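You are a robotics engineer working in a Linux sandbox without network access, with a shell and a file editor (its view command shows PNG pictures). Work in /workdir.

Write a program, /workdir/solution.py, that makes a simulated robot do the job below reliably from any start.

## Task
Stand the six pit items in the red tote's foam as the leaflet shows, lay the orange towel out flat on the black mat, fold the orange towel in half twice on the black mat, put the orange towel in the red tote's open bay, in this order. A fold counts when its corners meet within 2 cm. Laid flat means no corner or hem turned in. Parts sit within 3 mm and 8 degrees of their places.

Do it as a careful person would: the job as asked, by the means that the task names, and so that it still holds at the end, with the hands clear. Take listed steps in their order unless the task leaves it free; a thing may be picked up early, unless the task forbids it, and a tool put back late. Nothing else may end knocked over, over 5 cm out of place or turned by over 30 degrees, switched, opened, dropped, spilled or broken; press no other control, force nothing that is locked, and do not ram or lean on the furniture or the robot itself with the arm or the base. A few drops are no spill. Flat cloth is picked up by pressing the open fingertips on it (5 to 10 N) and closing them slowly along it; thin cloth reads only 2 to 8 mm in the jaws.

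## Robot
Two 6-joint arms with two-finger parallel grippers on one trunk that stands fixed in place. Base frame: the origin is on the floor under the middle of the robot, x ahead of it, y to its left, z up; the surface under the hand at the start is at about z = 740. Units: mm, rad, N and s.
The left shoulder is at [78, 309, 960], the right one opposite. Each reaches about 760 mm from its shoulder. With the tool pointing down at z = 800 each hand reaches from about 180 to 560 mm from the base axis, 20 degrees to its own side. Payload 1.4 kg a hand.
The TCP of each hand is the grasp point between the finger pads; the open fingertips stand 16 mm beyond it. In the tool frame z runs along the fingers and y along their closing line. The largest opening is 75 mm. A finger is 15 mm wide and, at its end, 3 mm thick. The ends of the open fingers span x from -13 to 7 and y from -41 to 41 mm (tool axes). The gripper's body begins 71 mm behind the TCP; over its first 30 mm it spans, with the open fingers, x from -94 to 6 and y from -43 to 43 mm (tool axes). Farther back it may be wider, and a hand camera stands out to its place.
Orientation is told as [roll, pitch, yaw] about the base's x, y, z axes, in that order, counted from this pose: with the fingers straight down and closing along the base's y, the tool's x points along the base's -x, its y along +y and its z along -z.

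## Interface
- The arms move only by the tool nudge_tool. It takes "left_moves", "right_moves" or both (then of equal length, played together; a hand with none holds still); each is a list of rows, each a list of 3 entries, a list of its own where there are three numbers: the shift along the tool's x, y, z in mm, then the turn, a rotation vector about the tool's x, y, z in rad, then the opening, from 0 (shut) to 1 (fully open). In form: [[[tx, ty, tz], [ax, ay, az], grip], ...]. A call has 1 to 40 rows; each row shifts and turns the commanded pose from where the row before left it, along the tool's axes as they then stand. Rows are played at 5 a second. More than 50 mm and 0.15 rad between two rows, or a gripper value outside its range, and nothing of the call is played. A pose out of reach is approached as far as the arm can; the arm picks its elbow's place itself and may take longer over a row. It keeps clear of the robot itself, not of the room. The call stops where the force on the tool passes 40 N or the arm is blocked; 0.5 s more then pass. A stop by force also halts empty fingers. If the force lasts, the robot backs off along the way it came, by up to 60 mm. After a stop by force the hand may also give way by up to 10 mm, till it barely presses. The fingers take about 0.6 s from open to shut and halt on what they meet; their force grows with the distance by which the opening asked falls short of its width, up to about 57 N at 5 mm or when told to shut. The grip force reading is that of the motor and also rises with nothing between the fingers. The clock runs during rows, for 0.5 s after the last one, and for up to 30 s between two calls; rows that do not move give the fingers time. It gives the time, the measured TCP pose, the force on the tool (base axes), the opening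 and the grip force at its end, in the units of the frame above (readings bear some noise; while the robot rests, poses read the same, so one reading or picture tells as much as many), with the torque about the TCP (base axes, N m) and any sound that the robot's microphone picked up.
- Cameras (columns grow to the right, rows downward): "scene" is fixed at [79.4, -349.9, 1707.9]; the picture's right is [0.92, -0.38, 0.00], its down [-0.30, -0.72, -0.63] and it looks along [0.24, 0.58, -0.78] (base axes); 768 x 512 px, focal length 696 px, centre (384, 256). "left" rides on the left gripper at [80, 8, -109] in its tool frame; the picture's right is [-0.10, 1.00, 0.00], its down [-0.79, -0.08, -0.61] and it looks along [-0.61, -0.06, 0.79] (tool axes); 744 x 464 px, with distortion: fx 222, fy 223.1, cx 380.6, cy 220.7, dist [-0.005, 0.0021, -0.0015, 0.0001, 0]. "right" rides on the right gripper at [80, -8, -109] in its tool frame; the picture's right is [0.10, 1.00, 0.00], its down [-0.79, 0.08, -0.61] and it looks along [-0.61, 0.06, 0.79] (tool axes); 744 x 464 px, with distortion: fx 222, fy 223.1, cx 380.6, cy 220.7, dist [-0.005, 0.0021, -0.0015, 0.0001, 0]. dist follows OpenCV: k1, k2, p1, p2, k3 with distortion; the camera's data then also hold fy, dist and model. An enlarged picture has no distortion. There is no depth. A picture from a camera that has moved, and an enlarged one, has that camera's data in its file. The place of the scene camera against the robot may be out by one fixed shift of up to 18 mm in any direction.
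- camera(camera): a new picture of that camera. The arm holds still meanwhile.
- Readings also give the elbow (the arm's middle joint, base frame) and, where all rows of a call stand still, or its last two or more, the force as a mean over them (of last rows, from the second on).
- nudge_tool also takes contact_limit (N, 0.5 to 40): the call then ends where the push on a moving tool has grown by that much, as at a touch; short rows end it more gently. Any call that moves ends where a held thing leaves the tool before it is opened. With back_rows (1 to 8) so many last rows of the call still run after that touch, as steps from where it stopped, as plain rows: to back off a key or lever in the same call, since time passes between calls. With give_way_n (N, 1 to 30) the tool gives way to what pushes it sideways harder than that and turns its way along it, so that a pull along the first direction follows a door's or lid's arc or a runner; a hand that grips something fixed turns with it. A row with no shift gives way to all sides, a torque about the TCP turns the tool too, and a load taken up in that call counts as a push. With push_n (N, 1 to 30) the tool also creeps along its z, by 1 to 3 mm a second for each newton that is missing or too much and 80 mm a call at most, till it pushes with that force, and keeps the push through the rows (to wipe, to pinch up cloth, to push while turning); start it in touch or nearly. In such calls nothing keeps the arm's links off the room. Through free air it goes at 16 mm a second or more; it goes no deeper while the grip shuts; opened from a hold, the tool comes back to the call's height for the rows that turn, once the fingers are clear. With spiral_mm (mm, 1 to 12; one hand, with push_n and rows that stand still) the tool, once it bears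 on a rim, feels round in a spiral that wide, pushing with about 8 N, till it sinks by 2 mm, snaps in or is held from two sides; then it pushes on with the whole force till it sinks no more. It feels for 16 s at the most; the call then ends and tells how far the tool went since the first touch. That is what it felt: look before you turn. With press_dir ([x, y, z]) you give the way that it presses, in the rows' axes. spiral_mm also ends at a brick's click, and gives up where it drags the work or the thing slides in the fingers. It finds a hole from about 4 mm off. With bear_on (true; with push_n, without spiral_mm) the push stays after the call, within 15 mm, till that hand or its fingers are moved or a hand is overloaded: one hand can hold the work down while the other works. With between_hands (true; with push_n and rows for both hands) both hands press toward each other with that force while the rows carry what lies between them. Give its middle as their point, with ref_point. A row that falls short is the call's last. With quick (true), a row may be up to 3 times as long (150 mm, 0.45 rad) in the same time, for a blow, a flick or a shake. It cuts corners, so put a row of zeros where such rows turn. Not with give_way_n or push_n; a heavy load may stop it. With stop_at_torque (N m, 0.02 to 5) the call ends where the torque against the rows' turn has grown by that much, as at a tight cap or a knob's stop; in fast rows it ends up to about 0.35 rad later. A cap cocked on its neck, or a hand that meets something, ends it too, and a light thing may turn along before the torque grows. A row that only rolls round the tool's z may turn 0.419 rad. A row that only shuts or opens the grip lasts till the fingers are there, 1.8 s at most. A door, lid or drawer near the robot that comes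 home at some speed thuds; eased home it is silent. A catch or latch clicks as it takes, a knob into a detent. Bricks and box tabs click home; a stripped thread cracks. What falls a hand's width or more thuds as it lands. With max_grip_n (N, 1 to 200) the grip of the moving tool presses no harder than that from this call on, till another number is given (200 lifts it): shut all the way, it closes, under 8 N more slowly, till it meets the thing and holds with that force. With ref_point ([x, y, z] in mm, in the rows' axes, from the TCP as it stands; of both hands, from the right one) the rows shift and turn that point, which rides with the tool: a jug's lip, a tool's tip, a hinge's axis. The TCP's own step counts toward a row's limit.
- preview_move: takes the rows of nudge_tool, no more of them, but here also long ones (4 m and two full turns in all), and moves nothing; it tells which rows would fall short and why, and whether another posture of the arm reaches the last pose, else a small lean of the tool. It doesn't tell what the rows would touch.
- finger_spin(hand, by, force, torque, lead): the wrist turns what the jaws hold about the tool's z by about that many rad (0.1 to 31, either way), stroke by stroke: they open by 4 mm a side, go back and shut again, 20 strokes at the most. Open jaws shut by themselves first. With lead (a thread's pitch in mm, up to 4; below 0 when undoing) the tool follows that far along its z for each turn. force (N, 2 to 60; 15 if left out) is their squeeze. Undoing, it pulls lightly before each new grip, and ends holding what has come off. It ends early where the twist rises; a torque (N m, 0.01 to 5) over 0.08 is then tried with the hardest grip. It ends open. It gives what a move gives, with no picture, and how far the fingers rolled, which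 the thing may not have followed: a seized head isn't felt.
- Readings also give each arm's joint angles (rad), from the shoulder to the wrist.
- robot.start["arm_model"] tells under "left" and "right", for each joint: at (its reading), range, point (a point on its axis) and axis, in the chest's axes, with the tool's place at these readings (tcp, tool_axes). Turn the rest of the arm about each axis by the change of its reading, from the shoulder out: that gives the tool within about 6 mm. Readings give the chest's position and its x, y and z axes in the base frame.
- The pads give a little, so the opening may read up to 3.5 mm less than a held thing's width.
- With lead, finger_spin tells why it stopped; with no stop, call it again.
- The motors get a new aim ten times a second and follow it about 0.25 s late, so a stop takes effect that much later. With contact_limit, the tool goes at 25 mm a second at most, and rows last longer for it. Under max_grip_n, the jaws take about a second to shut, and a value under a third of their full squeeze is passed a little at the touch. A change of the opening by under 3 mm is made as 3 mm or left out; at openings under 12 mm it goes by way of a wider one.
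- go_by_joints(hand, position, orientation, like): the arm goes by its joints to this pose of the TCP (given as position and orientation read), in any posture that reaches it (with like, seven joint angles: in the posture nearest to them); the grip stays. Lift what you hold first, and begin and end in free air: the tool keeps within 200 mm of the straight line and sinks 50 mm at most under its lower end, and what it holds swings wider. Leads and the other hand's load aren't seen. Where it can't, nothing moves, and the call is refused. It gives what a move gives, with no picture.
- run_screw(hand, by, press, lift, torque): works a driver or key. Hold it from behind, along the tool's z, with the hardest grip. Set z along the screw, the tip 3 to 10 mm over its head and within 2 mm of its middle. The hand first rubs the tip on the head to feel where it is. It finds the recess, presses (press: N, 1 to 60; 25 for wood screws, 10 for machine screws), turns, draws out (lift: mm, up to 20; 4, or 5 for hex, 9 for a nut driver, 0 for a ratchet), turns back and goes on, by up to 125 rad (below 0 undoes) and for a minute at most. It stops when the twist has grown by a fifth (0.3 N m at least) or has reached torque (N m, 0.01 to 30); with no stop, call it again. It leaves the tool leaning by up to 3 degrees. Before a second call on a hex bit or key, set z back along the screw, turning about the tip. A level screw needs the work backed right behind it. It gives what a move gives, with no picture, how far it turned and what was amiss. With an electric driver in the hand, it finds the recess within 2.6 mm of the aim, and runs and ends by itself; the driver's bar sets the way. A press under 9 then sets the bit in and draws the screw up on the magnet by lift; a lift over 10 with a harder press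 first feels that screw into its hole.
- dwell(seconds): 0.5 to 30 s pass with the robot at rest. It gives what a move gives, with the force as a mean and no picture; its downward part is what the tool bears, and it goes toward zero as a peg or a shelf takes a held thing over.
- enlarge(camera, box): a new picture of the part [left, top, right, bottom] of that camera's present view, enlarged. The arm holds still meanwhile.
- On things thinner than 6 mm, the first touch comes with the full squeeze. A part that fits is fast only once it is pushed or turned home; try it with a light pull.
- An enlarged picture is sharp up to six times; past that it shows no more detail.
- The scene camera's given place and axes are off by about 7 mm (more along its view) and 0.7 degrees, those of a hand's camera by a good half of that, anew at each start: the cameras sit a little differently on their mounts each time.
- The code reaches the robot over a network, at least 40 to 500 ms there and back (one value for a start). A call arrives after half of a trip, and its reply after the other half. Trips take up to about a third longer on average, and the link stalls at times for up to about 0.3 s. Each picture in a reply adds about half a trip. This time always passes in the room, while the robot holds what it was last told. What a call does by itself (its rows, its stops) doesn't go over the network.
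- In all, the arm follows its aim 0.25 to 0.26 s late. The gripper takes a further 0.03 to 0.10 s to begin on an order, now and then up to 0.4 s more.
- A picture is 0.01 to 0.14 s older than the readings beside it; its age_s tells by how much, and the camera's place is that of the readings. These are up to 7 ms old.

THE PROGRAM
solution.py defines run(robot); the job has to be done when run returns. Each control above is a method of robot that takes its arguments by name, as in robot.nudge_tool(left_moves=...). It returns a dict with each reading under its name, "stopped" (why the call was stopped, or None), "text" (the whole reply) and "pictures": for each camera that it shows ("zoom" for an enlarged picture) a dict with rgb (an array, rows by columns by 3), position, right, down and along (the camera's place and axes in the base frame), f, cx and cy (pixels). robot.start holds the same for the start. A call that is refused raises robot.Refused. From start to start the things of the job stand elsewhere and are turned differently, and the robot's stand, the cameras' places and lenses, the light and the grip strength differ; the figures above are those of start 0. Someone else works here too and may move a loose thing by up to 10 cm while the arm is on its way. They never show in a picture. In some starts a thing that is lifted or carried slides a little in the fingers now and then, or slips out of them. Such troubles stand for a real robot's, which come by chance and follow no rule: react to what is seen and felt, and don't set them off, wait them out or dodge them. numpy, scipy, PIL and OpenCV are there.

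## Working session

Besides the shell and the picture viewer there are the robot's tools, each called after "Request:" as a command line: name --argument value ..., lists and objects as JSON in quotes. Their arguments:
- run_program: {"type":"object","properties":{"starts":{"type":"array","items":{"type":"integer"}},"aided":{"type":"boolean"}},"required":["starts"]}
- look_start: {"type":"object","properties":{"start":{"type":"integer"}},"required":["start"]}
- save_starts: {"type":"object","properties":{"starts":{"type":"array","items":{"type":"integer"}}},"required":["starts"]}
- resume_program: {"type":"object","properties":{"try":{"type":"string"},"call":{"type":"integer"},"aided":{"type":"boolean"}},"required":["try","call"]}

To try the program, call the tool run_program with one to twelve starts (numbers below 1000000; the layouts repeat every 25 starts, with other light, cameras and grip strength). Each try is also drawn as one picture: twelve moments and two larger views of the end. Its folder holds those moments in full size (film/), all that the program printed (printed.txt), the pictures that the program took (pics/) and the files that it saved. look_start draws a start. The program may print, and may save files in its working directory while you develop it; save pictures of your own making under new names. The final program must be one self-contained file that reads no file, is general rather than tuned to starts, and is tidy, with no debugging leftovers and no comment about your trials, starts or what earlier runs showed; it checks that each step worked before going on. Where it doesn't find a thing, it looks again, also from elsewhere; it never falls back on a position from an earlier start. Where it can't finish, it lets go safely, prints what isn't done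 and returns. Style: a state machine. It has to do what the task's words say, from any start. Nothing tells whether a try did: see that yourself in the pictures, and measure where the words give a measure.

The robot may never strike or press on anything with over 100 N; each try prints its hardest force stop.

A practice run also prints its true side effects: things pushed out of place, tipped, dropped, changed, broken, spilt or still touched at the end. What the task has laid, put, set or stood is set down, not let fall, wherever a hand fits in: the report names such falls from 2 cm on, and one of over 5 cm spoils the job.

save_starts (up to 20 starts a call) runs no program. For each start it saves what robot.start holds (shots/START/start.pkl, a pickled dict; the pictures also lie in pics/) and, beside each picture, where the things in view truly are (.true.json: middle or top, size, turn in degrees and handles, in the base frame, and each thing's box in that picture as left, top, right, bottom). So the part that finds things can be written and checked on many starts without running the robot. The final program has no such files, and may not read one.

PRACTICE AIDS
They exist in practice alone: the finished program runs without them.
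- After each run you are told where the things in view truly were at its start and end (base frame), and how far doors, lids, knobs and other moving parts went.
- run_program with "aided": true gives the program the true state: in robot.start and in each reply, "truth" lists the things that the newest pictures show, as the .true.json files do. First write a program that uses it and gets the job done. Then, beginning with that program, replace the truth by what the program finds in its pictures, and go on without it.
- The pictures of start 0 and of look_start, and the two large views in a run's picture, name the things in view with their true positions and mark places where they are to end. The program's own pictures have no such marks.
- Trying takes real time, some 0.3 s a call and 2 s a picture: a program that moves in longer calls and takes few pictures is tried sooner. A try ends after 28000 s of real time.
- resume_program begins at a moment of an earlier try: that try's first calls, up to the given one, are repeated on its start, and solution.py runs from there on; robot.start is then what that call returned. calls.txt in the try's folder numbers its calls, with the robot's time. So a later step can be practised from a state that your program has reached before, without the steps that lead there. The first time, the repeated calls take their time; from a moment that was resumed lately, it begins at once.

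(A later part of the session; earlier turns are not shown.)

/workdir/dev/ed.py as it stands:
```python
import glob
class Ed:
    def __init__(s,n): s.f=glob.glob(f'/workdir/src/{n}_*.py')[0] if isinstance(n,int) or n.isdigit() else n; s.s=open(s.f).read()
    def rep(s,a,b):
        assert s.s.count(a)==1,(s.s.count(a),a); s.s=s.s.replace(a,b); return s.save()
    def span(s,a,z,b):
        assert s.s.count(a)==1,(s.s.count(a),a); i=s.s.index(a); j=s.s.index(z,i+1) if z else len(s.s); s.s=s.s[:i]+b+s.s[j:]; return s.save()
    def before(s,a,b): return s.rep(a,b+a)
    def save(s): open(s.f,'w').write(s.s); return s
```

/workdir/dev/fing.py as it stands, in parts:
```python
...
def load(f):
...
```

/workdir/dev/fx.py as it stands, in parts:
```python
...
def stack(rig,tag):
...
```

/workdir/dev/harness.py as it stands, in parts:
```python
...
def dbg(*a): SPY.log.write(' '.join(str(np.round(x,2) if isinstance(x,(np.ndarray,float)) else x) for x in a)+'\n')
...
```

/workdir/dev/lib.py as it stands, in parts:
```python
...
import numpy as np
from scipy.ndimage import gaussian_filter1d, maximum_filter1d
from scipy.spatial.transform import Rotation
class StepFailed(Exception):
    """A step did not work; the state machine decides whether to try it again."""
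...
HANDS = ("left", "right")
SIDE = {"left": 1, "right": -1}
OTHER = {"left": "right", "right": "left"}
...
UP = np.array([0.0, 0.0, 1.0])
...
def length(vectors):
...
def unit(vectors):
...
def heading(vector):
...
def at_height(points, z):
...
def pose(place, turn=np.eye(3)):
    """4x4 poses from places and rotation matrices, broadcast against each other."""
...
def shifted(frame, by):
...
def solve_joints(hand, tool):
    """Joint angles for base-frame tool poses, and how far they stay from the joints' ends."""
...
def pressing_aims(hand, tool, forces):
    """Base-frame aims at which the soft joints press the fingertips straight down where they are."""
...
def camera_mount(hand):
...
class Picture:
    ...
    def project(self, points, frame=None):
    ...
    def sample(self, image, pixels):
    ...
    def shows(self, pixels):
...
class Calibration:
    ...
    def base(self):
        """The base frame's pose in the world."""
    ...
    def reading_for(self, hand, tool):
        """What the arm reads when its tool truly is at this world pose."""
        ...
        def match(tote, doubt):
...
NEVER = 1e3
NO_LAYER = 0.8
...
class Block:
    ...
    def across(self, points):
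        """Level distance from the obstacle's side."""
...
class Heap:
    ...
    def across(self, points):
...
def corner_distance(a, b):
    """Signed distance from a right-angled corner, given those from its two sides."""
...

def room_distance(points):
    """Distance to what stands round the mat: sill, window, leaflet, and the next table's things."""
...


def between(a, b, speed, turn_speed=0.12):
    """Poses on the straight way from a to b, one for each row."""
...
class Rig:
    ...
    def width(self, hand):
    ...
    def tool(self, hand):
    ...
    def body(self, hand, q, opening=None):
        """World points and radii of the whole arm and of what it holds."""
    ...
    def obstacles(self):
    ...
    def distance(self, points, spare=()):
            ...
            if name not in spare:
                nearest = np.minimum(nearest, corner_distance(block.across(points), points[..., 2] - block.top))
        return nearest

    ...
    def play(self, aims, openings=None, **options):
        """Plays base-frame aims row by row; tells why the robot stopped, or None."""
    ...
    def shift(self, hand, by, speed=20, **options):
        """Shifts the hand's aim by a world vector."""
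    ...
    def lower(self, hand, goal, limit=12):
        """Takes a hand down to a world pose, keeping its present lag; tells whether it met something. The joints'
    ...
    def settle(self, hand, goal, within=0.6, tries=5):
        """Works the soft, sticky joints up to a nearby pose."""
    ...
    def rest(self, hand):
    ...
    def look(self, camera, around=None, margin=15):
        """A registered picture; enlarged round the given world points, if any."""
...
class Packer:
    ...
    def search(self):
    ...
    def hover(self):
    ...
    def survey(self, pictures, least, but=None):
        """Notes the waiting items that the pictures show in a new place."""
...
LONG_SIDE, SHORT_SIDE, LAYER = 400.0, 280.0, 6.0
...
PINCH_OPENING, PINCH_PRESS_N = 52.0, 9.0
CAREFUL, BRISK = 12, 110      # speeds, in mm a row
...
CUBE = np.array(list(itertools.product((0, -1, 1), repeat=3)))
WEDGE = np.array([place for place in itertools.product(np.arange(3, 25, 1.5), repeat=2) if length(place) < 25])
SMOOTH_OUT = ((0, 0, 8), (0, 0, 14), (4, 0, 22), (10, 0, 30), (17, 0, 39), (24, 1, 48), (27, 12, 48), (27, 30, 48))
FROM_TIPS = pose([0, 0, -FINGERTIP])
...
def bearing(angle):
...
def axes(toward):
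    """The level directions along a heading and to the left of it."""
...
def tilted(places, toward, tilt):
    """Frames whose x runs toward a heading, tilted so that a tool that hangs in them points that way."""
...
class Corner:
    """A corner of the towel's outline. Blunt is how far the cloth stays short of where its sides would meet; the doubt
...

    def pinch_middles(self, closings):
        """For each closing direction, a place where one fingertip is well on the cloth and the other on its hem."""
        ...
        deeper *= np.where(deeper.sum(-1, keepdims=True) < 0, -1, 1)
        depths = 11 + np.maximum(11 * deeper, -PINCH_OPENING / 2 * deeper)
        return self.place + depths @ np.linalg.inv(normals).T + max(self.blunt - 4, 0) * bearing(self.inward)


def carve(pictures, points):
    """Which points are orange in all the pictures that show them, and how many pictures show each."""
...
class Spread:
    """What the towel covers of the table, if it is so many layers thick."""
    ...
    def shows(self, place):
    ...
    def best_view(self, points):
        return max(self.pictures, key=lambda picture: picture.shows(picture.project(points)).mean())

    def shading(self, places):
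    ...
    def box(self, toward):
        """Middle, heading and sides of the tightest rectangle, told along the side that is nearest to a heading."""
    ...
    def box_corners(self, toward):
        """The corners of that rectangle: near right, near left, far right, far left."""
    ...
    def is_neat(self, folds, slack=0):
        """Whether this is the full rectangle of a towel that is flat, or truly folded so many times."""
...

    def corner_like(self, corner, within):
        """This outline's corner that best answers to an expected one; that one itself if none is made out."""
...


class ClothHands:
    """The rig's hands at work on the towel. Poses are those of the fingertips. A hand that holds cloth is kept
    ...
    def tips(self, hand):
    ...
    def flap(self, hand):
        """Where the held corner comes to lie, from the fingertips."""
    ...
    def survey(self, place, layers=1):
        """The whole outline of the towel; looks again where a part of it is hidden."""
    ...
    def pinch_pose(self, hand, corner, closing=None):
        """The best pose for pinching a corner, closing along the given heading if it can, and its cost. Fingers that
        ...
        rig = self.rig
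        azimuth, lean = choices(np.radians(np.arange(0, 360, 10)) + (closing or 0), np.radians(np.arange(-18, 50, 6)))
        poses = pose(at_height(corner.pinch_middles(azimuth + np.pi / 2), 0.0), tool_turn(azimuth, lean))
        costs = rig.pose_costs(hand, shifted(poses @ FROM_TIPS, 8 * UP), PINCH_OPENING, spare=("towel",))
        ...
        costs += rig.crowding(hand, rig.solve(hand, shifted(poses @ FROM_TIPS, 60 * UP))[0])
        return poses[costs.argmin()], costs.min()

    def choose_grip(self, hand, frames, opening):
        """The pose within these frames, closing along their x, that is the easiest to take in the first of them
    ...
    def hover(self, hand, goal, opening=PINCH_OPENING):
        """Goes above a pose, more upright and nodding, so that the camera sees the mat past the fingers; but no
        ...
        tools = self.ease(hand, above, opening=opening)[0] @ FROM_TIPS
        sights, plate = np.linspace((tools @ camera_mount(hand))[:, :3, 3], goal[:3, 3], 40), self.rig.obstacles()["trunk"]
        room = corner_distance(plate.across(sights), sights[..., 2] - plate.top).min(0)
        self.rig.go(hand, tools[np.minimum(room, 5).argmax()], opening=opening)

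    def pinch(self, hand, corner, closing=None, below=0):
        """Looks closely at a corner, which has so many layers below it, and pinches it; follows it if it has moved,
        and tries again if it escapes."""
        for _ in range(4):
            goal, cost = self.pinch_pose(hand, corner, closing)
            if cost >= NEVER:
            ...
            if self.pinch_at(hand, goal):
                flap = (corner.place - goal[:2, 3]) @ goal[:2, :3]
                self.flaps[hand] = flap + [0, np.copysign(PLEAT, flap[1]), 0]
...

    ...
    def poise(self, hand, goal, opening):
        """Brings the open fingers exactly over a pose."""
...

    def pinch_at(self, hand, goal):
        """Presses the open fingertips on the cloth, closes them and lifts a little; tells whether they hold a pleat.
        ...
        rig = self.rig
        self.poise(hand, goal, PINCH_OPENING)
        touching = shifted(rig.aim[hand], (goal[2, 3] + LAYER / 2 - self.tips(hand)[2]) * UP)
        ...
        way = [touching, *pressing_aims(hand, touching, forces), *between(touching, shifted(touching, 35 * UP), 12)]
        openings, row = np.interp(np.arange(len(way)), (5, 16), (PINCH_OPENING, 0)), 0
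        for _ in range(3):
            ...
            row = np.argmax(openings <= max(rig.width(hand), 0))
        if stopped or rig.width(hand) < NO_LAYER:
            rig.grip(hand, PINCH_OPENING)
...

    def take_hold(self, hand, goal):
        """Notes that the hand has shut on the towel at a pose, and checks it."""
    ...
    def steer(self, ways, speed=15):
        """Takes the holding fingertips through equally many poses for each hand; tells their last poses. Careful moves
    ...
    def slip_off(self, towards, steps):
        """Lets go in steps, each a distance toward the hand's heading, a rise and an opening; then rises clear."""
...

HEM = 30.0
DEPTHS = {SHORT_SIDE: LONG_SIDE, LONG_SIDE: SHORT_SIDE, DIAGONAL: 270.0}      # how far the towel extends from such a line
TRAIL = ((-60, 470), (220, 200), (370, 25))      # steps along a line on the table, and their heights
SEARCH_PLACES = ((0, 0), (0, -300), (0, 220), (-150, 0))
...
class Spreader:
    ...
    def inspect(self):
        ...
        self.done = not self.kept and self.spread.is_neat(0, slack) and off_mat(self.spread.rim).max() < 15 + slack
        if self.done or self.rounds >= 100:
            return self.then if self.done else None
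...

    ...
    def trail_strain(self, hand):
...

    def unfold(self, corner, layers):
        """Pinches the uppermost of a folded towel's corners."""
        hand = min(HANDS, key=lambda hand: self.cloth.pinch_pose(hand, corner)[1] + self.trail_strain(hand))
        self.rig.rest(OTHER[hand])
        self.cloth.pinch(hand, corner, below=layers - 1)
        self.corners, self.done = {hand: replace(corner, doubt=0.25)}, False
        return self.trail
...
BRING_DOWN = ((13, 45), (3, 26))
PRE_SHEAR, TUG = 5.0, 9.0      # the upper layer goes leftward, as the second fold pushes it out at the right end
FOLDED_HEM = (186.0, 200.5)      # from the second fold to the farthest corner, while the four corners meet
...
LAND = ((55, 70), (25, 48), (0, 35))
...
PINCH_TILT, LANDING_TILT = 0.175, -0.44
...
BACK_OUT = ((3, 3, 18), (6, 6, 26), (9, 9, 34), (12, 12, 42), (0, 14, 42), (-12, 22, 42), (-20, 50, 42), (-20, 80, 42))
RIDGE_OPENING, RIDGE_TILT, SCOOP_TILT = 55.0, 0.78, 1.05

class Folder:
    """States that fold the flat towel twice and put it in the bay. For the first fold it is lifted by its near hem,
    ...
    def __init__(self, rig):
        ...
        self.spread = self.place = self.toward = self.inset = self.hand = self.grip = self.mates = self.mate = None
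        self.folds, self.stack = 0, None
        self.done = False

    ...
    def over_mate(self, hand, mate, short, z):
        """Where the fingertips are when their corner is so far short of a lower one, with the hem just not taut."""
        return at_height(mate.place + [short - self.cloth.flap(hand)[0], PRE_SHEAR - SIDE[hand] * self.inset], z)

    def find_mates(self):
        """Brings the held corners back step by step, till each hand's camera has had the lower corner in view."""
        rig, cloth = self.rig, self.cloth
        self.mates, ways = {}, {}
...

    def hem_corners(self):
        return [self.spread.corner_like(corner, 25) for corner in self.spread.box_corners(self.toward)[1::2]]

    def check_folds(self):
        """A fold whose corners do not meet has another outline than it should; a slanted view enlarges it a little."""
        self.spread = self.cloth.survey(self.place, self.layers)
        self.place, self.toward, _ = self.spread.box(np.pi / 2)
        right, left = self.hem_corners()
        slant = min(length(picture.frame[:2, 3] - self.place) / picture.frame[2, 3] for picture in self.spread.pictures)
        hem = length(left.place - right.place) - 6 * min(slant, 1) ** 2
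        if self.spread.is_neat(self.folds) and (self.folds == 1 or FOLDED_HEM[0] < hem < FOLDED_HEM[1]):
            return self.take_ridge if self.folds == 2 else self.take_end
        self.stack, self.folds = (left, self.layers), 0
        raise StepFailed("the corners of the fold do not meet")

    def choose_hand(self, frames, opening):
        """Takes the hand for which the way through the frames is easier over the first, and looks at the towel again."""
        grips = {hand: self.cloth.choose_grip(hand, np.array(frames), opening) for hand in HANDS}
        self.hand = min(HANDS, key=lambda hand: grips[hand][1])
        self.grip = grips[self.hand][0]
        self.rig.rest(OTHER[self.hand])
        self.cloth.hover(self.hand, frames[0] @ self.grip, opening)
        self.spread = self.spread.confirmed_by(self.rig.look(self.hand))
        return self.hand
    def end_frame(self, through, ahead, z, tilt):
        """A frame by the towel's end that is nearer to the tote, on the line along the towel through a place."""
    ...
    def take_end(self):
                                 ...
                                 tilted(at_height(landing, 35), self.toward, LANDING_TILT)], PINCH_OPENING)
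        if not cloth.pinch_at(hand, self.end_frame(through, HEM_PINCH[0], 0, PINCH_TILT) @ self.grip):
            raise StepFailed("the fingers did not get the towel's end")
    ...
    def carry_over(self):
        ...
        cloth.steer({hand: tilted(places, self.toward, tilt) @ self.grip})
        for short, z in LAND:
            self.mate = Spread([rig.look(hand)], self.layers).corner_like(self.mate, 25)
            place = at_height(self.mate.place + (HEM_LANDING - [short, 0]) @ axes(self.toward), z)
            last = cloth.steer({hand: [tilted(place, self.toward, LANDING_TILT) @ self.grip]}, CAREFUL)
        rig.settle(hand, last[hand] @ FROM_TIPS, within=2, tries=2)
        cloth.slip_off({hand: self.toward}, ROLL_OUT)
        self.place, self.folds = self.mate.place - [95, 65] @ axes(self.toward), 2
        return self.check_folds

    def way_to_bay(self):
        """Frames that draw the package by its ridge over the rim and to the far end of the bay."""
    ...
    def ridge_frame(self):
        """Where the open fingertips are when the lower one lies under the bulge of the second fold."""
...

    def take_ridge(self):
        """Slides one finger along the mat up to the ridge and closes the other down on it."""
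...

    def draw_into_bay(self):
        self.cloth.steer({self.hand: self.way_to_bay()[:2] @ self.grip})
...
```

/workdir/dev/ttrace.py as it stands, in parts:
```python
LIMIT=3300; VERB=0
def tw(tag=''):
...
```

```bash
cd /workdir/dev; cat > e91.py <<'EOF'
from ed import Ed
Ed('00').rep("from scipy.ndimage import gaussian_filter1d, maximum_filter1d","from scipy.ndimage import gaussian_filter1d, gaussian_gradient_magnitude, maximum_filter1d")
e=Ed(30)
e.before('def room_distance(points):','''def block_distance(block, points):
    return corner_distance(block.across(points), points[..., 2] - block.top)


''')
e.rep("np.minimum(nearest, corner_distance(block.across(points), points[..., 2] - block.top))","np.minimum(nearest, block_distance(block, points))")
e=Ed(45)
e.rep('''WEDGE = np.array([place''','''PATCH_STEP = 0.5
PATCH = np.stack(np.meshgrid(*[np.arange(0, 110, PATCH_STEP)] * 2), -1)
WEDGE = np.array([place''')
e.rep("def pinch_middles(self, closings):","def pinch_middles(self, closings, opening=PINCH_OPENING):")
e.rep("-PINCH_OPENING / 2 * deeper)","-opening / 2 * deeper)")
e.rep('''        return max(self.pictures, key=lambda picture: picture.shows(picture.project(points)).mean())
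''','''        """The picture that shows most of these points; of equal ones, that from most nearly above."""
        return max(self.pictures, key=lambda picture: np.mean(picture.shows(picture.project(points))
                                                              + 0.05 * unit(picture.frame[:3, 3] - points)[..., 2]))
''')
e.before('''    def corner_like(self, corner, within):''','''    def outer_corners(self, corner):
        """Where the layers of an expected corner stand out farthest, to its right and to its left."""
        near = np.nonzero(length(self.rim - corner.place) < 48)[0]
        if len(near):
            outer = near[(self.rim[near] @ bearing(corner.inward + np.array([-0.42, 0.42])).T).argmin(0)]
            if not self.open_ended[outer].any() and length(self.rim[outer] - corner.place).max() < 45:
                return self.rim[outer]
        return np.tile(corner.place, (2, 1))

    def top_corner(self, corner):
        """The uppermost layer's corner: as far out as a wedge of cloth goes that no edge runs across."""
        places = corner.place + (PATCH - 25) @ axes(corner.inward - np.pi / 4)
        points = at_height(places, (LAYER + 0.5) * self.layers)
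        picture = self.best_view(points[30:120:9, 30:120:9])
        pixels = picture.project(points)
        shades = np.moveaxis(np.log(picture.sample(picture.rgb, pixels) + 8), -1, 0)
        slopes = length(np.stack([gaussian_gradient_magnitude(shade, 1.4) for shade in shades], -1))
        orange, views = carve([picture], points)
        if not orange.any():
            raise StepFailed("the towel's corner is not in sight")
        edges = (views > 0) & (~orange | (slopes > 4 * np.median(slopes[orange])))
        wedge = (length(PATCH) < 42) & (abs(heading(PATCH) - np.pi / 4) < 0.65)
        crossed = cv2.filter2D(np.float32(edges), -1, np.float32(wedge), anchor=(0, 0), borderType=cv2.BORDER_CONSTANT)
        place = places.reshape(-1, 2)[np.argmin(crossed * PATCH_STEP ** 2 + PATCH.sum(-1))]
        return Corner(place - 1.3 * bearing(corner.inward), corner.inward)

''')
e.rep("np.radians(np.arange(-18, 50, 6)))\n        poses = pose(at_height(corner.pinch","np.radians(np.arange(-24, 50, 6)))\n        poses = pose(at_height(corner.pinch")
e.rep('''        return poses[costs.argmin()], costs.min()

    def choose_grip''','''        while costs.min() < NEVER and not self.can_press(hand, poses[costs.argmin()]):
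            costs[costs.argmin()] = NEVER
        return poses[costs.argmin()], costs.min()

    def can_press(self, hand, goal):
        """The aim that presses the fingertips down lies far below them, and has to clear the shoulder plate too."""
        rig = self.rig
        touching = rig.calibration.reading_for(hand, shifted(goal, LAYER / 2 * UP) @ FROM_TIPS)
        q = solve_joints(hand, pressing_aims(hand, touching, [1.15 * PINCH_PRESS_N]))[0]
        points, radii = rig.body(hand, q, PINCH_OPENING)
        return (block_distance(rig.obstacles()["trunk"], points) - radii).min() > -3

    def choose_grip''')
e.rep('''        sights, plate = np.linspace((tools @ camera_mount(hand))[:, :3, 3], goal[:3, 3], 40), self.rig.obstacles()["trunk"]
        room = corner_distance(plate.across(sights), sights[..., 2] - plate.top).min(0)
''','''        sights = np.linspace((tools @ camera_mount(hand))[:, :3, 3], goal[:3, 3], 40)
        room = block_distance(self.rig.obstacles()["trunk"], sights).min(0)
''')
e.span('''    def pinch(self, hand, corner, closing=None, below=0):''','''                flap = (corner''','''    def pinch(self, hand, corner, closing=None, layers=1, opening=PINCH_OPENING):
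        """Looks closely at a corner of so many layers and pinches the uppermost; follows it if it has moved, and tries
        again if it escapes."""
        for _ in range(4):
            goal, cost = self.pinch_pose(hand, corner, closing)
            if cost >= NEVER:
                break
            self.hover(hand, goal)
            spread = Spread([self.rig.look(hand)], layers, least_area=200)
            if spread.shows(corner.place) and length(spread.rim - corner.place).min() > corner.blunt + 10:
                corner, last = spread.corner_like(corner, 120), corner
                if corner is last:
                    break
                continue
            corner = spread.corner_like(corner, 20) if layers == 1 else spread.top_corner(corner)
            goal[:3, 3] = at_height(corner.pinch_middles(heading(goal[:3, 1]), opening), (layers - 1) * LAYER)
            if self.pinch_at(hand, goal, opening):
''')
e.rep("def pinch_at(self, hand, goal):","def pinch_at(self, hand, goal, opening=PINCH_OPENING):")
e.rep("self.poise(hand, goal, PINCH_OPENING)","self.poise(hand, goal, opening)")
e.rep("(5, 16), (PINCH_OPENING, 0)), 0","(5, 16), (opening, 0)), 0")
e.rep("if stopped or rig.width(hand) < NO_LAYER:","if stopped or not NO_LAYER < rig.width(hand) < 20:")
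e=Ed(50)
e.span('''    def unfold(self, corner, layers):''','''        self.corners, self.done''','''    def unfold(self, corner, layers):
        """Pinches the uppermost of a folded towel's corners; a narrow pinch leaves the layer under it lying."""
        hand = min(HANDS, key=lambda hand: self.cloth.pinch_pose(hand, corner)[1] + self.trail_strain(hand))
        self.rig.rest(OTHER[hand])
        self.cloth.pinch(hand, corner, layers=layers, openings=(30, 38, 46, PINCH_OPENING))
''')
e.rep("self.rounds >= 100","self.rounds >= MOST_ROUNDS")
e.rep("HEM = 30.0\n","HEM = 30.0\nMOST_ROUNDS = 36\n")
e=Ed(45)
e.rep("def pinch(self, hand, corner, closing=None, layers=1, opening=PINCH_OPENING):","def pinch(self, hand, corner, closing=None, layers=1, openings=(PINCH_OPENING,) * 4):")
e.rep('''        for _ in range(4):
            goal, cost = self.pinch_pose''','''        for opening in openings:
            goal, cost = self.pinch_pose''')
e=Ed(55)
e.span("PRE_SHEAR, TUG =","ARC = ",'''PRE_SHEAR, TUG = 1.5, 9.0      # the upper layer goes leftward, as the second fold pushes it out at the right end
CORNERS_MEET = 18.5
HEM_PINCH, HEM_LANDING = np.array([(19.0, -45.0), (-47.5, -46.0)])      # from a corner, along and across the towel
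LEAN_THROW = np.array([20.0, 11.0])      # how much farther the end lands as the fingers point along and across the towel
''')
e.rep('''        self.folds, self.stack = 0, None
''','''        self.folds, self.refolds, self.stack, self.lower_corners = 0, 0, None, None
''')
e.span('''        """Where the fingertips are when their corner''','''    def find_mates''','''        """Where the fingertips are when their corner is so far short of a lower one, with the hem just not taut.
        A corner that is let go creeps the way that the fingers point."""
        creep = 6 * self.cloth.wanted[hand][0, 2] + 2.5 * SIDE[hand]
        return at_height(mate.place + [short - creep - self.cloth.flap(hand)[0], PRE_SHEAR - SIDE[hand] * self.inset], z)

''')
e.span('''    def hem_corners(self):''','''    def choose_hand''','''    def hem_corners(self):
        """The middles of the corners that lie on each other, at the right and the left end of the hems."""
        return [replace(corner, place=self.spread.outer_corners(corner).mean(0), blunt=0.0)
                for corner in self.spread.box_corners(self.toward)[1::2]]

    def corner_gap(self, corner):
        """How far apart the four corners lie: the lower two as they were seen before the others came down on them."""
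        places = np.vstack([self.lower_corners, self.spread.top_corner(corner).place, self.spread.outer_corners(corner)[0]])
        return length(places[:, None] - places).max()

    def check_folds(self):
        """Checks the outline, and after the second fold the corners too."""
        self.spread = self.cloth.survey(self.place, self.layers)
        self.place, self.toward, _ = self.spread.box(np.pi / 2)
        corner = self.spread.box_corners(self.toward)[3]
        gap = 0 if self.lower_corners is None else self.corner_gap(corner)
        self.lower_corners = None
        if self.spread.is_neat(self.folds) and gap < CORNERS_MEET + self.refolds:
            return self.take_ridge if self.folds == 2 else self.take_end
        self.stack, self.refolds, self.folds = (corner, self.layers), self.refolds + self.folds - 1, 0
        raise StepFailed("the corners of the fold do not meet")

''')
e.span('''        for short, z in LAND:''','''        rig.settle(hand, last[hand] @ FROM_TIPS, within=2, tries=2)
        cloth.slip_off''','''        for short, z in LAND:
            lower_corners = Spread([rig.look(hand)], self.layers).outer_corners(self.mate)
            self.mate = replace(self.mate, place=lower_corners.mean(0))
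            short += LEAN_THROW @ axes(self.toward) @ rig.tool(hand)[:2, 2]
            place = at_height(self.mate.place + (HEM_LANDING - [short, 0]) @ axes(self.toward), z)
            last = cloth.steer({hand: [tilted(place, self.toward, LANDING_TILT) @ self.grip]}, CAREFUL)
''')
e.rep('''        self.place, self.folds = self.mate.place - [95, 65] @ axes(self.toward), 2
''','''        self.place, self.folds, self.lower_corners = self.mate.place - [95, 65] @ axes(self.toward), 2, lower_corners
''')
EOF
python3 e91.py; python3 t_f3.py '089*' '090*' | cut -c1-200 | head -50; python3 t_rg.py '090*' 2>&1 | cut -c1-220 | tail -14
```

```text
89 150 l cl   3 ln 12 w 6.8 pinch-c2,c3 ( 42,  3) ( 44, 24) z( 0.24,-0.40) tip-c0 ( 49,-30) z36 out ( -5, 28) c2,c3-tip (-43, 43) (-47, 35) c0 moved (  0,  1) c1 (  2,  5)
89 151 l cl   4 ln 18 w 7.8 pinch-c2,c3 ( 44, 16) ( 44, 29) z( 0.37,-0.36) tip-c0 ( 50,-34) z33 out ( -7, 27) c2,c3-tip (-47, 49) (-52, 31) c0 moved (  0,  1) c1 (  0, -7)
89 151 l cl  -5 ln  0 w 8.3 pinch-c2,c3 ( 51,  9) ( 47, 25) z(-0.03,-0.42) tip-c0 ( 47,-37) z34 out ( -2, 30) c2,c3-tip (-40, 44) (-37, 34) c0 moved (  0,  0) c1 (  4,  4)
89 152 l cl   5 ln 18 w 6.8 pinch-c2,c3 ( 43, 21) ( 42, 29) z( 0.33,-0.36) tip-c0 ( 50,-34) z32 out ( -2, 27) c2,c3-tip (-47, 47) (-50, 31) c0 moved (  0,  0) c1 (  0, -3)
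89 152 l cl   4 ln 18 w 8.3 pinch-c2,c3 ( 45, 27) ( 42, 22) z( 0.35,-0.38) tip-c0 ( 53,-35) z34 out ( -8, 31) c2,c3-tip (-50, 50) (-50, 32) c0 moved (  0,  0) c1 ( -1, -7)
89 153 l cl   4 ln 12 w 7.7 pinch-c2,c3 ( 44, 18) ( 39, 27) z( 0.24,-0.39) tip-c0 ( 47,-32) z32 out ( -1, 29) c2,c3-tip (-50, 52) (-46, 36) c0 moved (  0,  0) c1 ( -5, -5)
89 153 l cl   3 ln 12 w 7.7 pinch-c2,c3 ( 45, 19) ( 46, 24) z( 0.24,-0.40) tip-c0 ( 52,-33) z35 out ( -3, 28) c2,c3-tip (-49, 46) (-54, 35) c0 moved (  0,  0) c1 (  0, -1)
89 153 l cl   3 ln 12 w 8.3 pinch-c2,c3 ( 50,  8) ( 45, 27) z( 0.23,-0.38) tip-c0 ( 50,-36) z32 out ( -6, 29) c2,c3-tip (-53, 33) (-50, 32) c0 moved (  1,  4) c1 (  2,  4)
89 154 l cl   9 ln  0 w 7.0 pinch-c2,c3 ( 45,  4) ( 41, 24) z( 0.08,-0.42) tip-c0 ( 52,-26) z35 out (-10, 27) c2,c3-tip (-56, 11) (-52, 20) c0 moved (  0,  0) c1 (  3,  5)
89 156 l cl  -5 ln 41 w 7.1 pinch-c2,c3 ( 44, -5) ( 46, 20) z( 0.72,-0.32) tip-c0 ( 44,-51) z36 out ( -3, 24) c2,c3-tip (-37, 58) (-44, 37) c0 moved (  0,  0) c1 ( -2, -6)
89 159 l cl   0 ln 29 w 6.9 pinch-c2,c3 ( 42,  0) ( 46, 20) z( 0.60,-0.23) tip-c0 ( 48,-34) z30 out (  1, 21) c2,c3-tip (-35, 41) (-39, 34) c0 moved (  0,  0) c1 (  8,  6)
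89 162 l cl   4 ln 29 w 8.4 pinch-c2,c3 ( 50, 20) ( 45, 30) z( 0.54,-0.34) tip-c0 ( 50,-36) z35 out ( -5, 32) c2,c3-tip (-54, 36) (-50, 29) c0 moved (  0,  1) c1 ( -4, -2)
89 163 l cl  -3 ln 35 w 7.0 pinch-c2,c3 ( 45,  2) ( 50, 18) z( 0.66,-0.31) tip-c0 ( 50,-38) z28 out (  7, 34) c2,c3-tip (-64, 19) (-50, 35) c0 moved ( -1, -1) c1 ( -2, -1)
89 164 l cl   2 ln  6 w 8.7 pinch-c2,c3 ( 47, 13) ( 45, 25) z( 0.12,-0.43) tip-c0 ( 51,-38) z34 out ( -3, 32) c2,c3-tip (-44, 38) (-47, 31) c0 moved (  0,  1) c1 (  4, -2)
89 165 l cl  -3 ln  0 w 7.6 pinch-c2,c3 ( 47, 20) ( 46, 19) z(-0.02,-0.40) tip-c0 ( 42,-37) z34 out ( -3, 24) c2,c3-tip (-44, 42) (-38, 59) c0 moved (  0,  0) c1 ( -6, -5)
89 170 l cl  -2 ln 41 w 7.8 pinch-c2,c3 ( 39, 22) ( 37,  6) z( 0.66,-0.33) tip-c0 ( 47,-46) z34 out (  0, 33) c2,c3-tip (-38, 30) (-32, 36) c0 moved (  2,  5) c1 (  3, -3)
89 170 r cl   0 ln-24 w10.1 pinch-c2,c3 ( 43, 11) ( 47, 21) z(-0.17, 0.13) tip-c0 ( 48,-50) z35 out ( -3, 17) c2,c3-tip (-31, 57) (-43, 43) c0 moved (  1, 10) c1 ( 13,  0)
90 175 l cl   0 ln  6 w 6.8 pinch-c2,c3 ( 59,  2) ( 51, 23) z( 0.11,-0.40) tip-c0 ( 66,-22) z35 out ( -2, 29) c2,c3-tip (-55, 36) (-48, 41) c0 moved (  0,  0) c1 (  8, 15)
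90 177 l cl   7 ln 18 w 7.6 pinch-c2,c3 ( 44, 16) ( 37, 29) z( 0.37,-0.36) tip-c0 ( 51,-31) z33 out ( -5, 34) c2,c3-tip (-50, 31) (-48, 28) c0 moved (  0,  1) c1 (  6,  7)
90 178 l cl   6 ln  6 w 8.2 pinch-c2,c3 ( 47, 16) ( 42, 29) z( 0.15,-0.40) tip-c0 ( 51,-33) z36 out ( -8, 29) c2,c3-tip (-54, 32) (-53, 28) c0 moved (  0,  0) c1 (  6,  7)
90 179 l cl  -1 ln  6 w 7.0 pinch-c2,c3 ( 33, -3) ( 44, 23) z( 0.10,-0.41) tip-c0 ( 42,-26) z33 out ( -2, 27) c2,c3-tip (-32, 34) (-44, 37) c0 moved (  0,  0) c1 ( 17, 12)
90 180 l cl   5 ln 12 w 6.2 pinch-c2,c3 ( 46, 19) ( 40, 30) z( 0.23,-0.37) tip-c0 ( 54,-26) z33 out ( -1, 29) c2,c3-tip (-51, 42) (-50, 33) c0 moved (  0,  3) c1 (  4,  7)
90 180 l cl   2 ln  6 w 6.8 pinch-c2,c3 ( 49, 12) ( 41, 27) z( 0.12,-0.40) tip-c0 ( 56,-23) z31 out ( -5, 29) c2,c3-tip (-49, 37) (-43, 35) c0 moved (  0,  0) c1 (  5, 10)
90 181 l cl   0 ln 35 w 7.4 pinch-c2,c3 ( 44, -1) ( 44, 22) z( 0.69,-0.24) tip-c0 ( 52,-39) z28 out (  0, 21) c2,c3-tip (-44, 30) (-41, 29) c0 moved ( -4, -3) c1 (  5,  4)
90 181 l cl   0 ln 35 w 6.2 pinch-c2,c3 ( 36,-27) ( 45, 23) z( 0.65,-0.28) tip-c0 ( 51,-37) z37 out ( -1, 20) c2,c3-tip (-50, 26) (-45, 31) c0 moved ( -4,  0) c1 ( 11, 13)
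90 188 l cl   0 ln 29 w 7.2 pinch-c2,c3 ( 41, 20) ( 46,  1) z( 0.58,-0.33) tip-c0 ( 48,-37) z24 out (  1, 32) c2,c3-tip (-24, 19) (-36, 32) c0 moved ( -1,  0) c1 (  6,  4)
90 188 l cl  -1 ln 29 w 6.9 pinch-c2,c3 ( 46, 14) ( 33, 20) z( 0.55,-0.34) tip-c0 ( 48,-37) z27 out (  4, 28) c2,c3-tip (-35, 44) (-29, 38) c0 moved ( -1, -2) c1 ( 13,  8)
90 193 l cl   3 ln 24 w 8.3 pinch-c2,c3 ( 48, 13) ( 43, 26) z( 0.44,-0.37) tip-c0 ( 50,-37) z31 out ( -6, 32) c2,c3-tip (-48, 33) (-50, 27) c0 moved ( -1,  1) c1 ( 12,  6)
90 195 l cl -15 ln 41 w 6.5 pinch-c2,c3 ( 47,  3) ( 48, 22) z( 0.67,-0.47) tip-c0 ( 42,-46) z28 out ( -3, 34) c2,c3-tip (-41, 37) (-39, 35) c0 moved ( -1,  1) c1 ( 31,  7)
90 195 l cl -11 ln 41 w 6.9 pinch-c2,c3 ( 47,  7) ( 46, 21) z( 0.71,-0.41) tip-c0 ( 51,-39) z32 out ( -7, 31) c2,c3-tip (-51, 34) (-50, 32) c0 moved (  0,  0) c1 (  9, 11)
90 196 l cl   5 ln 12 w 6.6 pinch-c2,c3 ( 47, 13) ( 41, 24) z( 0.26,-0.37) tip-c0 ( 57,-24) z34 out ( -8, 26) c2,c3-tip (-51, 43) (-51, 37) c0 moved (  0,  1) c1 (  6,  7)
90 196 l cl  -2 ln  0 w 7.4 pinch-c2,c3 ( 54,  1) ( 46, 22) z( 0.01,-0.40) tip-c0 ( 57,-28) z33 out ( -4, 24) c2,c3-tip (-55, 46) (-47, 45) c0 moved ( -1,  1) c1 (  6, 11)
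90 197 l cl   3 ln 18 w 6.8 pinch-c2,c3 ( 57,  6) ( 48, 30) z( 0.34,-0.38) tip-c0 ( 54,-30) z33 out ( -8, 29) c2,c3-tip (-63, 30) (-54, 33) c0 moved (  0,  1) c1 (  5,  6)
090 175 l w 2.3 lean 12.0 tilt 59 y -36 z  3 F[-1  7] | y -29 z  3 F[-1  0] STOP | y -26 z  7 F[1 3]
090 177 r w 8.8 lean 0.0 tilt 59 y -37 z  4 F[ 0 -1] STOP | y  -4 z  4 F[-3  3] | y   5 z 11 F[1 3]
090 178 r w 9.8 lean -3.0 tilt 59 y -34 z  4 F[0 1] | y  -7 z  4 F[-7  6] | y   4 z  7 F[-2  3]
090 179 l w 3.0 lean 12.0 tilt 60 y -35 z  3 F[-1  5] | y -22 z  3 F[1 0] STOP | y -19 z  8 F[2 4]
090 181 r w 8.8 lean -3.0 tilt 61 y -35 z  3 F[-2  2] | y   1 z  3 F[-8  6] | y   5 z  5 F[0 1] STOP
090 188 r w 8.4 lean 0.0 tilt 60 y -36 z  2 F[-6  7] | y  -2 z  2 F[-6  7] | y  10 z  7 F[-2  5]
090 193 r w 7.6 lean 6.0 tilt 60 y -36 z  2 F[-3  4] | y  -9 z  3 F[-8  5] | y   5 z 10 F[0 4]
090 195 r w 4.8 lean 0.0 tilt 60 y -36 z  3 F[-4  7] | y -21 z  4 F[-1  0] STOP | y -18 z 12 F[2 3]
090 197 r w 9.1 lean -3.0 tilt 60 y -36 z  4 F[-2  2] | y -10 z  3 F[-3  2] | y   5 z  5 F[-3  6]
```

```bash
cd /workdir/dev; cat > e92.py <<'EOF'
from ed import Ed
e=Ed(55)
e.span('''    def take_ridge(self):''','''    def draw_into_bay''','''    def slide_under(self, goal, back):
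        """Slides the lower finger along the mat to a pose; if it jams on the mat, it comes in more steeply."""
        rig, hand = self.rig, self.hand
        rig.lower(hand, shifted(goal @ FROM_TIPS, back - 2 * UP))
        start = rig.aim[hand]
        end = shifted(start, (-1.6 * back - 7 * UP) @ rig.calibration.base[:3, :3])
        for rise in (0, 18, 30):
            if rise:
                rig.play({hand: between(rig.aim[hand], shifted(start, rise * UP), 8)})
            rig.play({hand: between(rig.aim[hand], end, 5)}, contact_limit=18)
            if (goal[:3, 3] - self.cloth.tips(hand)) @ back > 0:
                break

    def take_ridge(self):
        """Gets one finger under the ridge and closes the other down on it."""
        rig, cloth = self.rig, self.cloth
        hand = self.choose_hand([self.ridge_frame(), *self.way_to_bay()[1::2]], RIDGE_OPENING)
        goal, back = self.ridge_frame() @ self.grip, at_height(-22 * bearing(self.toward), 0.0)
        cloth.poise(hand, shifted(goal, back), RIDGE_OPENING)
        self.slide_under(goal, back)
        to_lower_finger = -np.sign(goal[2, 1]) * goal[:3, 1] @ rig.calibration.base[:3, :3]
        for _ in range(3):
            openings = np.interp(np.arange(12), (0, 9), (rig.width(hand), 0))
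            way = shifted(rig.aim[hand], 0.43 * np.outer(openings[0] - openings[:-1], to_lower_finger))
            if not rig.play({hand: way}, {hand: openings[1:]}):
                break
        if rig.width(hand) < self.least_ridge:
            self.least_ridge -= 2
            cloth.take_hold(hand, goal)
            cloth.slip_off({hand: self.toward}, BACK_OUT)
            raise StepFailed("the fingers got too little of the folded towel")
        rig.shift(hand, back + 48 * UP, speed=12)
        cloth.take_hold(hand, goal)
        return self.draw_into_bay

''')
e.rep('''        self.folds, self.refolds, self.stack, self.lower_corners = 0, 0, None, None
''','''        self.stack = self.lower_corners = None
        self.folds, self.refolds, self.least_ridge = 0, 0, RIDGE_WIDTH
''')
e.rep("RIDGE_OPENING, RIDGE_TILT, SCOOP_TILT = 55.0, 0.78, 1.05","RIDGE_OPENING, RIDGE_WIDTH, RIDGE_TILT, SCOOP_TILT = 55.0, 6.3, 0.78, 1.05")
e.rep('''        if not cloth.pinch_at(hand, self.end_frame(through''','''        through = self.hem_corners()[0].place + HEM_PINCH @ axes(self.toward)
        if not cloth.pinch_at(hand, self.end_frame(through''')
EOF
python3 e92.py; python3 build.py; cat >> ttrace.py <<'EOF'
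_wrapc(Spread,'outer_corners',lambda s,r,c,*a:dbg('  outer' if (r!=c.place).any() else '  UNSEEN outer',r.round().tolist(),'true-mean',*_near(r.mean(0))))
_wrapc(Spread,'top_corner',lambda s,r,c,*a:dbg('  top',r.place.round(),'true-seen',*_near(r.place)))
_wrapc(Folder,'corner_gap',lambda s,r,c,*a:dbg('  ESTGAP',r))
EOF
cat > t_chk.py <<'EOF'
from rounds import *
cs=pickle.load(open('top.pkl','rb')); last=None; out=[]
for c in cs:
    if c['k']=='land': land=c
    if c['k']!='f2' or last is land or c['tag'][:2] not in('90','89'): continue
    last=land; s=Spread([loadpic(x) for x in c['fs']],4); corner=s.box_corners(c['to'])[3]
    class F: pass
    f=F(); f.spread=s; g=Corner(land['C'][:,:2].mean(0)+[6,-6],corner.inward); f.lower_corners=Spread([loadpic(x) for x in land['fs']],2).outer_corners(g)
    C=c['C']; out.append((int(length(C[:,None,:2]-C[:,:2]).max()),int(Folder.corner_gap(f,corner)),c['tag'],(f.lower_corners.mean(0)-land['C'][:,:2].mean(0)).round().astype(int).tolist()))
print(sorted(out))
EOF
(python3 t_chk.py &  python3 t_mk2.py 087_start126 1 2 ; wait) 2>&1 | cut -c1-2500
```

```text
[(8, 5, '89/164', [0, 0]), (8, 6, '89/162', [5, -1]), (8, 7, '89/153', [1, -1]), (10, 10, '89/151', [3, 0]), (10, 15, '90/177', [3, 0]), (14, 11, '90/181', [-2, 0]), (14, 13, '89/150', [2, 0]), (14, 14, '89/153', [1, 0]), (14, 17, '89/159', [0, 0]), (14, 18, '90/178', [3, 0]), (15, 11, '90/197', [3, 0]), (16, 17, '89/152', [2, 0]), (16, 18, '90/180', [4, 1]), (17, 18, '90/180', [2, -1]), (18, 21, '89/170', [0, 1]), (18, 21, '90/195', [4, -2]), (18, 25, '89/170', [-5, -1]), (19, 19, '90/188', [-7, -5]), (19, 20, '90/196', [3, 0]), (19, 22, '90/196', [1, -1]), (20, 23, '90/179', [2, -1]), (20, 24, '90/193', [4, 0]), (21, 14, '89/154', [2, 0]), (21, 17, '89/156', [1, -3]), (22,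 18, '89/151', [1, 2]), (22, 18, '89/152', [4, 2]), (23, 24, '89/163', [7, 0]), (25, 25, '89/153', [2, 0]), (26, 21, '90/181', [4, -4]), (26, 27, '90/175', [1, -1]), (28, 27, '89/165', [2, -1]), (29, 27, '90/188', [0, -1]), (34, 21, '90/195', [6, -6])]
['check_folds', '<the corners of the fold do not meet>', 'recover', 'start_over', 'trail', 'inspect']
['check_folds', '<the corners of the fold do not meet>', 'recover', 'start_over', 'trail', 'inspect']
['check_folds', '<the corners of the fold do not meet>', 'recover', 'start_over', 'trail', 'inspect']
['check_folds', '<the corners of the fold do not meet>', 'recover', 'start_over', 'trail', 'inspect']
['check_folds', 'take_ridge', '<the fingers got too little of the folded towel>', 'recover', 'check_folds']
['check_folds', 'take_ridge', 'draw_into_bay', 'check_bay', '<the towel is not all in the bay>']
```

```bash
cd /workdir/dev; (timeout 200 python3 mock.py 087_start126 60 2 & timeout 200 python3 t_sm2.py ; wait) 2>&1 | cut -c1-700 | tail -20; sed -i 's/^LIMIT=3300/LIMIT=3900/' ttrace.py; python3 build.py ttrace.py full.py; python3 -c "
import ast;ast.parse(open('/workdir/solution.py').read())"; cp -r ../src ../old/src091 2>/dev/null || cp -r ../src old/src091
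```

```text
{'left': array([[-21., 130.,  62.]]), 'right': array([[  13., -182.,   62.]])}
<bound method Folder.bring_down of <lib.Folder object at 0x7f811a035400>> {'left': Corner(place=array([-65.38302807, 170.        ]), inward=np.float64(-0.8132933203105658), angle=np.float64(1.6265866406211316), blunt=np.float64(1.4098608931845402), doubt=0), 'right': Corner(place=array([ -61.53066366, -225.06870839]), inward=np.float64(0.815935885826602), angle=np.float64(1.6171563613836912), blunt=np.float64(0.6067606540164769), doubt=0)}
{'left': array([[-48., 130.,  45.]]), 'right': array([[ -14., -182.,   45.]])}
{'left': array([[-58., 130.,  26.]]), 'right': array([[ -24., -182.,   26.]])}
{'left': array([[-13., 143.,  64.]])}
<bound method Folder.check_folds of <lib.Folder object at 0x7f811a035400>>
087_start126 {'begin': 1, 'inspect': 16, 'choose': 16, 'take_pair': 9, 'draw_out': 5, 'trail': 7, '<the right hand does not hold the towel>': 1, 'recover': 4, '<the left hand does not hold the towel>': 1, 'lay_out': 2, '<the right arm fell short (the held thing>': 2}
```

```bash
cd /workdir/dev; cat > t_cp.py <<'EOF'
from off import *
import re,time
f='/workdir/runs/090_start190/log.txt'; n=None; k=0
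for l in open(f):
    m=re.match(r'\s*\[(\d+)\] camera',l)
    if m: n=m[1]
    if l.startswith('  corner'): cl=l
    if "robot's body" in l and 'hand out of' in l:
        h=re.search(r'(\w+) hand out of reach',l)[1]; rig,p=rig_at('090_start190/'+n); c=ClothHands(rig)
        place=np.array([float(x) for x in re.search(r'\[(.*?)\]',cl)[1].split()]); cor=Corner(place,-SIDE[h]*np.pi/4)
        t=time.time(); g,cost=c.pinch_pose(h,cor,np.pi/2); t=time.time()-t; keep=ClothHands.can_press; ClothHands.can_press=lambda *a:True; g0,cost0=c.pinch_pose(h,cor,np.pi/2); ClothHands.can_press=keep
        print(h,place,'new',g[:3,0].round(2),g[:3,2].round(2),round(cost,2),'old',g0[:3,0].round(2),g0[:3,2].round(2),round(cost0,2),round(t,2)); k+=1
        if k>2: break
EOF
python3 t_cp.py
```

```text
right [-157.  194.] new [-0.67  0.   -0.74] [ 0.74 -0.   -0.67] 1000.36 old [-0.67  0.   -0.74] [ 0.74 -0.   -0.67] 1000.36 0.02
right [-160.  190.] new [-0.67  0.   -0.74] [ 0.74 -0.   -0.67] 1000.36 old [-0.67  0.   -0.74] [ 0.74 -0.   -0.67] 1000.36 0.01
right [ 92. 221.] new [-0.67  0.   -0.74] [ 0.74 -0.   -0.67] 1000.36 old [-0.67  0.   -0.74] [ 0.74 -0.   -0.67] 1000.36 0.01
```

```bash
cd /workdir/dev; grep -n "robot's body" ../runs/090_start190/log.txt | cut -c1-260 | head -8; n=$(grep -n "robot's body" ../runs/090_start190/log.txt | grep x2[5-9] | head -1 | cut -d: -f1); sed -n "$((n-14)),$((n+3))p" ../runs/090_start190/log.txt | cut -c1-200
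```

```text
838:  [386] nudge_tool rx27 p[239.0, 48.5, 765.0] F[0.5, 1.0, 4.4] w51.5 g0.2 max_grip_n=200 t=741.1 real=2.1  ["right hand out of reach, approached as far as the arm can: row 5 (row 5: the arm would meet the robot's body; short by 5.0 mm and 0.017 rad)"]
1048:  [497] nudge_tool rx27 p[245.3, 41.3, 763.4] F[-1.3, -2.0, 9.6] w52.4 g0.1 max_grip_n=200 t=981.2 real=3.2  ["right hand out of reach, approached as far as the arm can: row 7 (row 7: the arm would meet the robot's body; short by 4.0 mm and 0.017 rad)"]
1241:  [598] nudge_tool rx27 p[239.4, 53.4, 764.5] F[-1.7, -3.4, 5.2] w52.4 g0.1 max_grip_n=200 t=1205.0 real=2.2  ["right hand out of reach, approached as far as the arm can: row 5 (row 5: the arm would meet the robot's body; short by 5.0 mm and 0.017 rad)"]
1416:  [691] nudge_tool rx27 p[249.2, 50.8, 765.1] F[-0.6, -0.7, 3.6] w52.4 g0.0 max_grip_n=200 t=1403.0 real=1.8  ["right hand out of reach, approached as far as the arm can: row 5 (row 5: the arm would meet the robot's body; short by 5.0 mm and 0.017 rad)"]
1588:  [785] nudge_tool rx27 p[239.2, 52.6, 764.8] F[0.1, 0.0, 5.5] w51.9 g0.1 max_grip_n=200 t=1602.4 real=2.0  ["right hand out of reach, approached as far as the arm can: row 6 (row 6: the arm would meet the robot's body; short by 7.0 mm and 0.017 rad)"]
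TOWEL  [[114, -202, 3], [116, 193, 10], [-155, 195, 5], [-159, -191, 3]] 1.0
  NEAT 0 True cut [7, 4, 9, 5]
STATE take_hem   call 379 real 1466
  corner [-159. -190.] true-seen [0, -1, 3]
  corner [-157.  194.] true-seen [2, 1, 5]
  [380] nudge_tool rx11 p[232.7, 42.4, 858.9] F[-0.7, -0.9, -1.3] w51.6 g0.1 quick=False t=733.7 real=1.9  
  [381] camera camera=right t=None real=1.8  
     fix right 156 1.00 d [-0.   0.   0.2] [-1.3  0.2 -0.7] sd [0.3 0.4 0.4] tote [  -9.25 -391.8     0.  ]
  UNSEEN corner [-159. -190.] true-seen [0, -1, 3]
  [382] nudge_tool rx2 p[238.1, 41.0, 809.4] F[-1.0, -0.1, 1.0] w51.6 g0.1  t=735.8 real=0.9  
  [383] camera camera=right t=None real=1.5  
     fix right 119 0.99 d [-0.2 -0.1 -0.1] [ 0.1 -0.3 -0.1] sd [0.2 0.3 0.4] tote [  -9.25 -391.78    0.  ]
  [384] nudge_tool rx4 p[239.0, 45.8, 786.3] F[-1.2, -1.7, 0.6] w51.6 g0.1  t=738.1 real=0.9  
  [385] nudge_tool rx2 p[237.4, 46.5, 782.4] F[-0.9, -2.5, 0.2] w51.6 g0.0  t=739.3 real=0.7  
  [386] nudge_tool rx27 p[239.0, 48.5, 765.0] F[0.5, 1.0, 4.4] w51.5 g0.2 max_grip_n=200 t=741.1 real=2.1  ["right hand out of reach, approached as far as the arm can: row 5 (row 5: the arm would meet
  PINCH right [-148. -170.] closing 90.0 lean -0.0 width 51.5 tips [-145. -167.    4.] true [-11, -22, 2]
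  [387] nudge_tool lx8 p[236.5, 385.8, 855.6] F[0.0, 0.3, 0.9] w52.4 g0.2 quick=False t=744.0 real=4.7  
  [388] camera camera=left t=None real=1.8  
```

```bash
cd /workdir/dev; cat > t_cp.py <<'EOF'
from off import *
import re,time
rig,p=rig_at('090_start190/383'); c=ClothHands(rig); h='right'
for place in ([-159,-190],[-150,-190],[-140,-195],[-170,-190]):
    cor=Corner(np.array(place,float),-SIDE[h]*np.pi/4)
    t=time.time(); g,cost=c.pinch_pose(h,cor,np.pi/2); t=time.time()-t; keep=ClothHands.can_press; ClothHands.can_press=lambda *a:True; g0,cost0=c.pinch_pose(h,cor,np.pi/2); ClothHands.can_press=keep
    print(h,place,'new',g[:3,0].round(2),g[:3,2].round(2),round(cost,2),'old',g0[:3,0].round(2),g0[:3,2].round(2),round(cost0,2),round(t,2))
EOF
python3 t_cp.py
```

```text
right [-159, -190] new [-0.91  0.    0.41] [-0.41  0.   -0.91] 1.69 old [-1.  0.  0.] [ 0.  0. -1.] 1.25 0.05
right [-150, -190] new [-0.95  0.    0.31] [-0.31  0.   -0.95] 1.52 old [-1.  0.  0.] [ 0.  0. -1.] 1.25 0.04
right [-140, -195] new [-0.98  0.    0.21] [-0.21  0.   -0.98] 1.38 old [-1.  0.  0.] [ 0.  0. -1.] 1.25 0.03
right [-170, -190] new [-0.91  0.    0.41] [-0.41  0.   -0.91] 1.69 old [-1.  0.  0.] [ 0.  0. -1.] 1.26 0.04
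```

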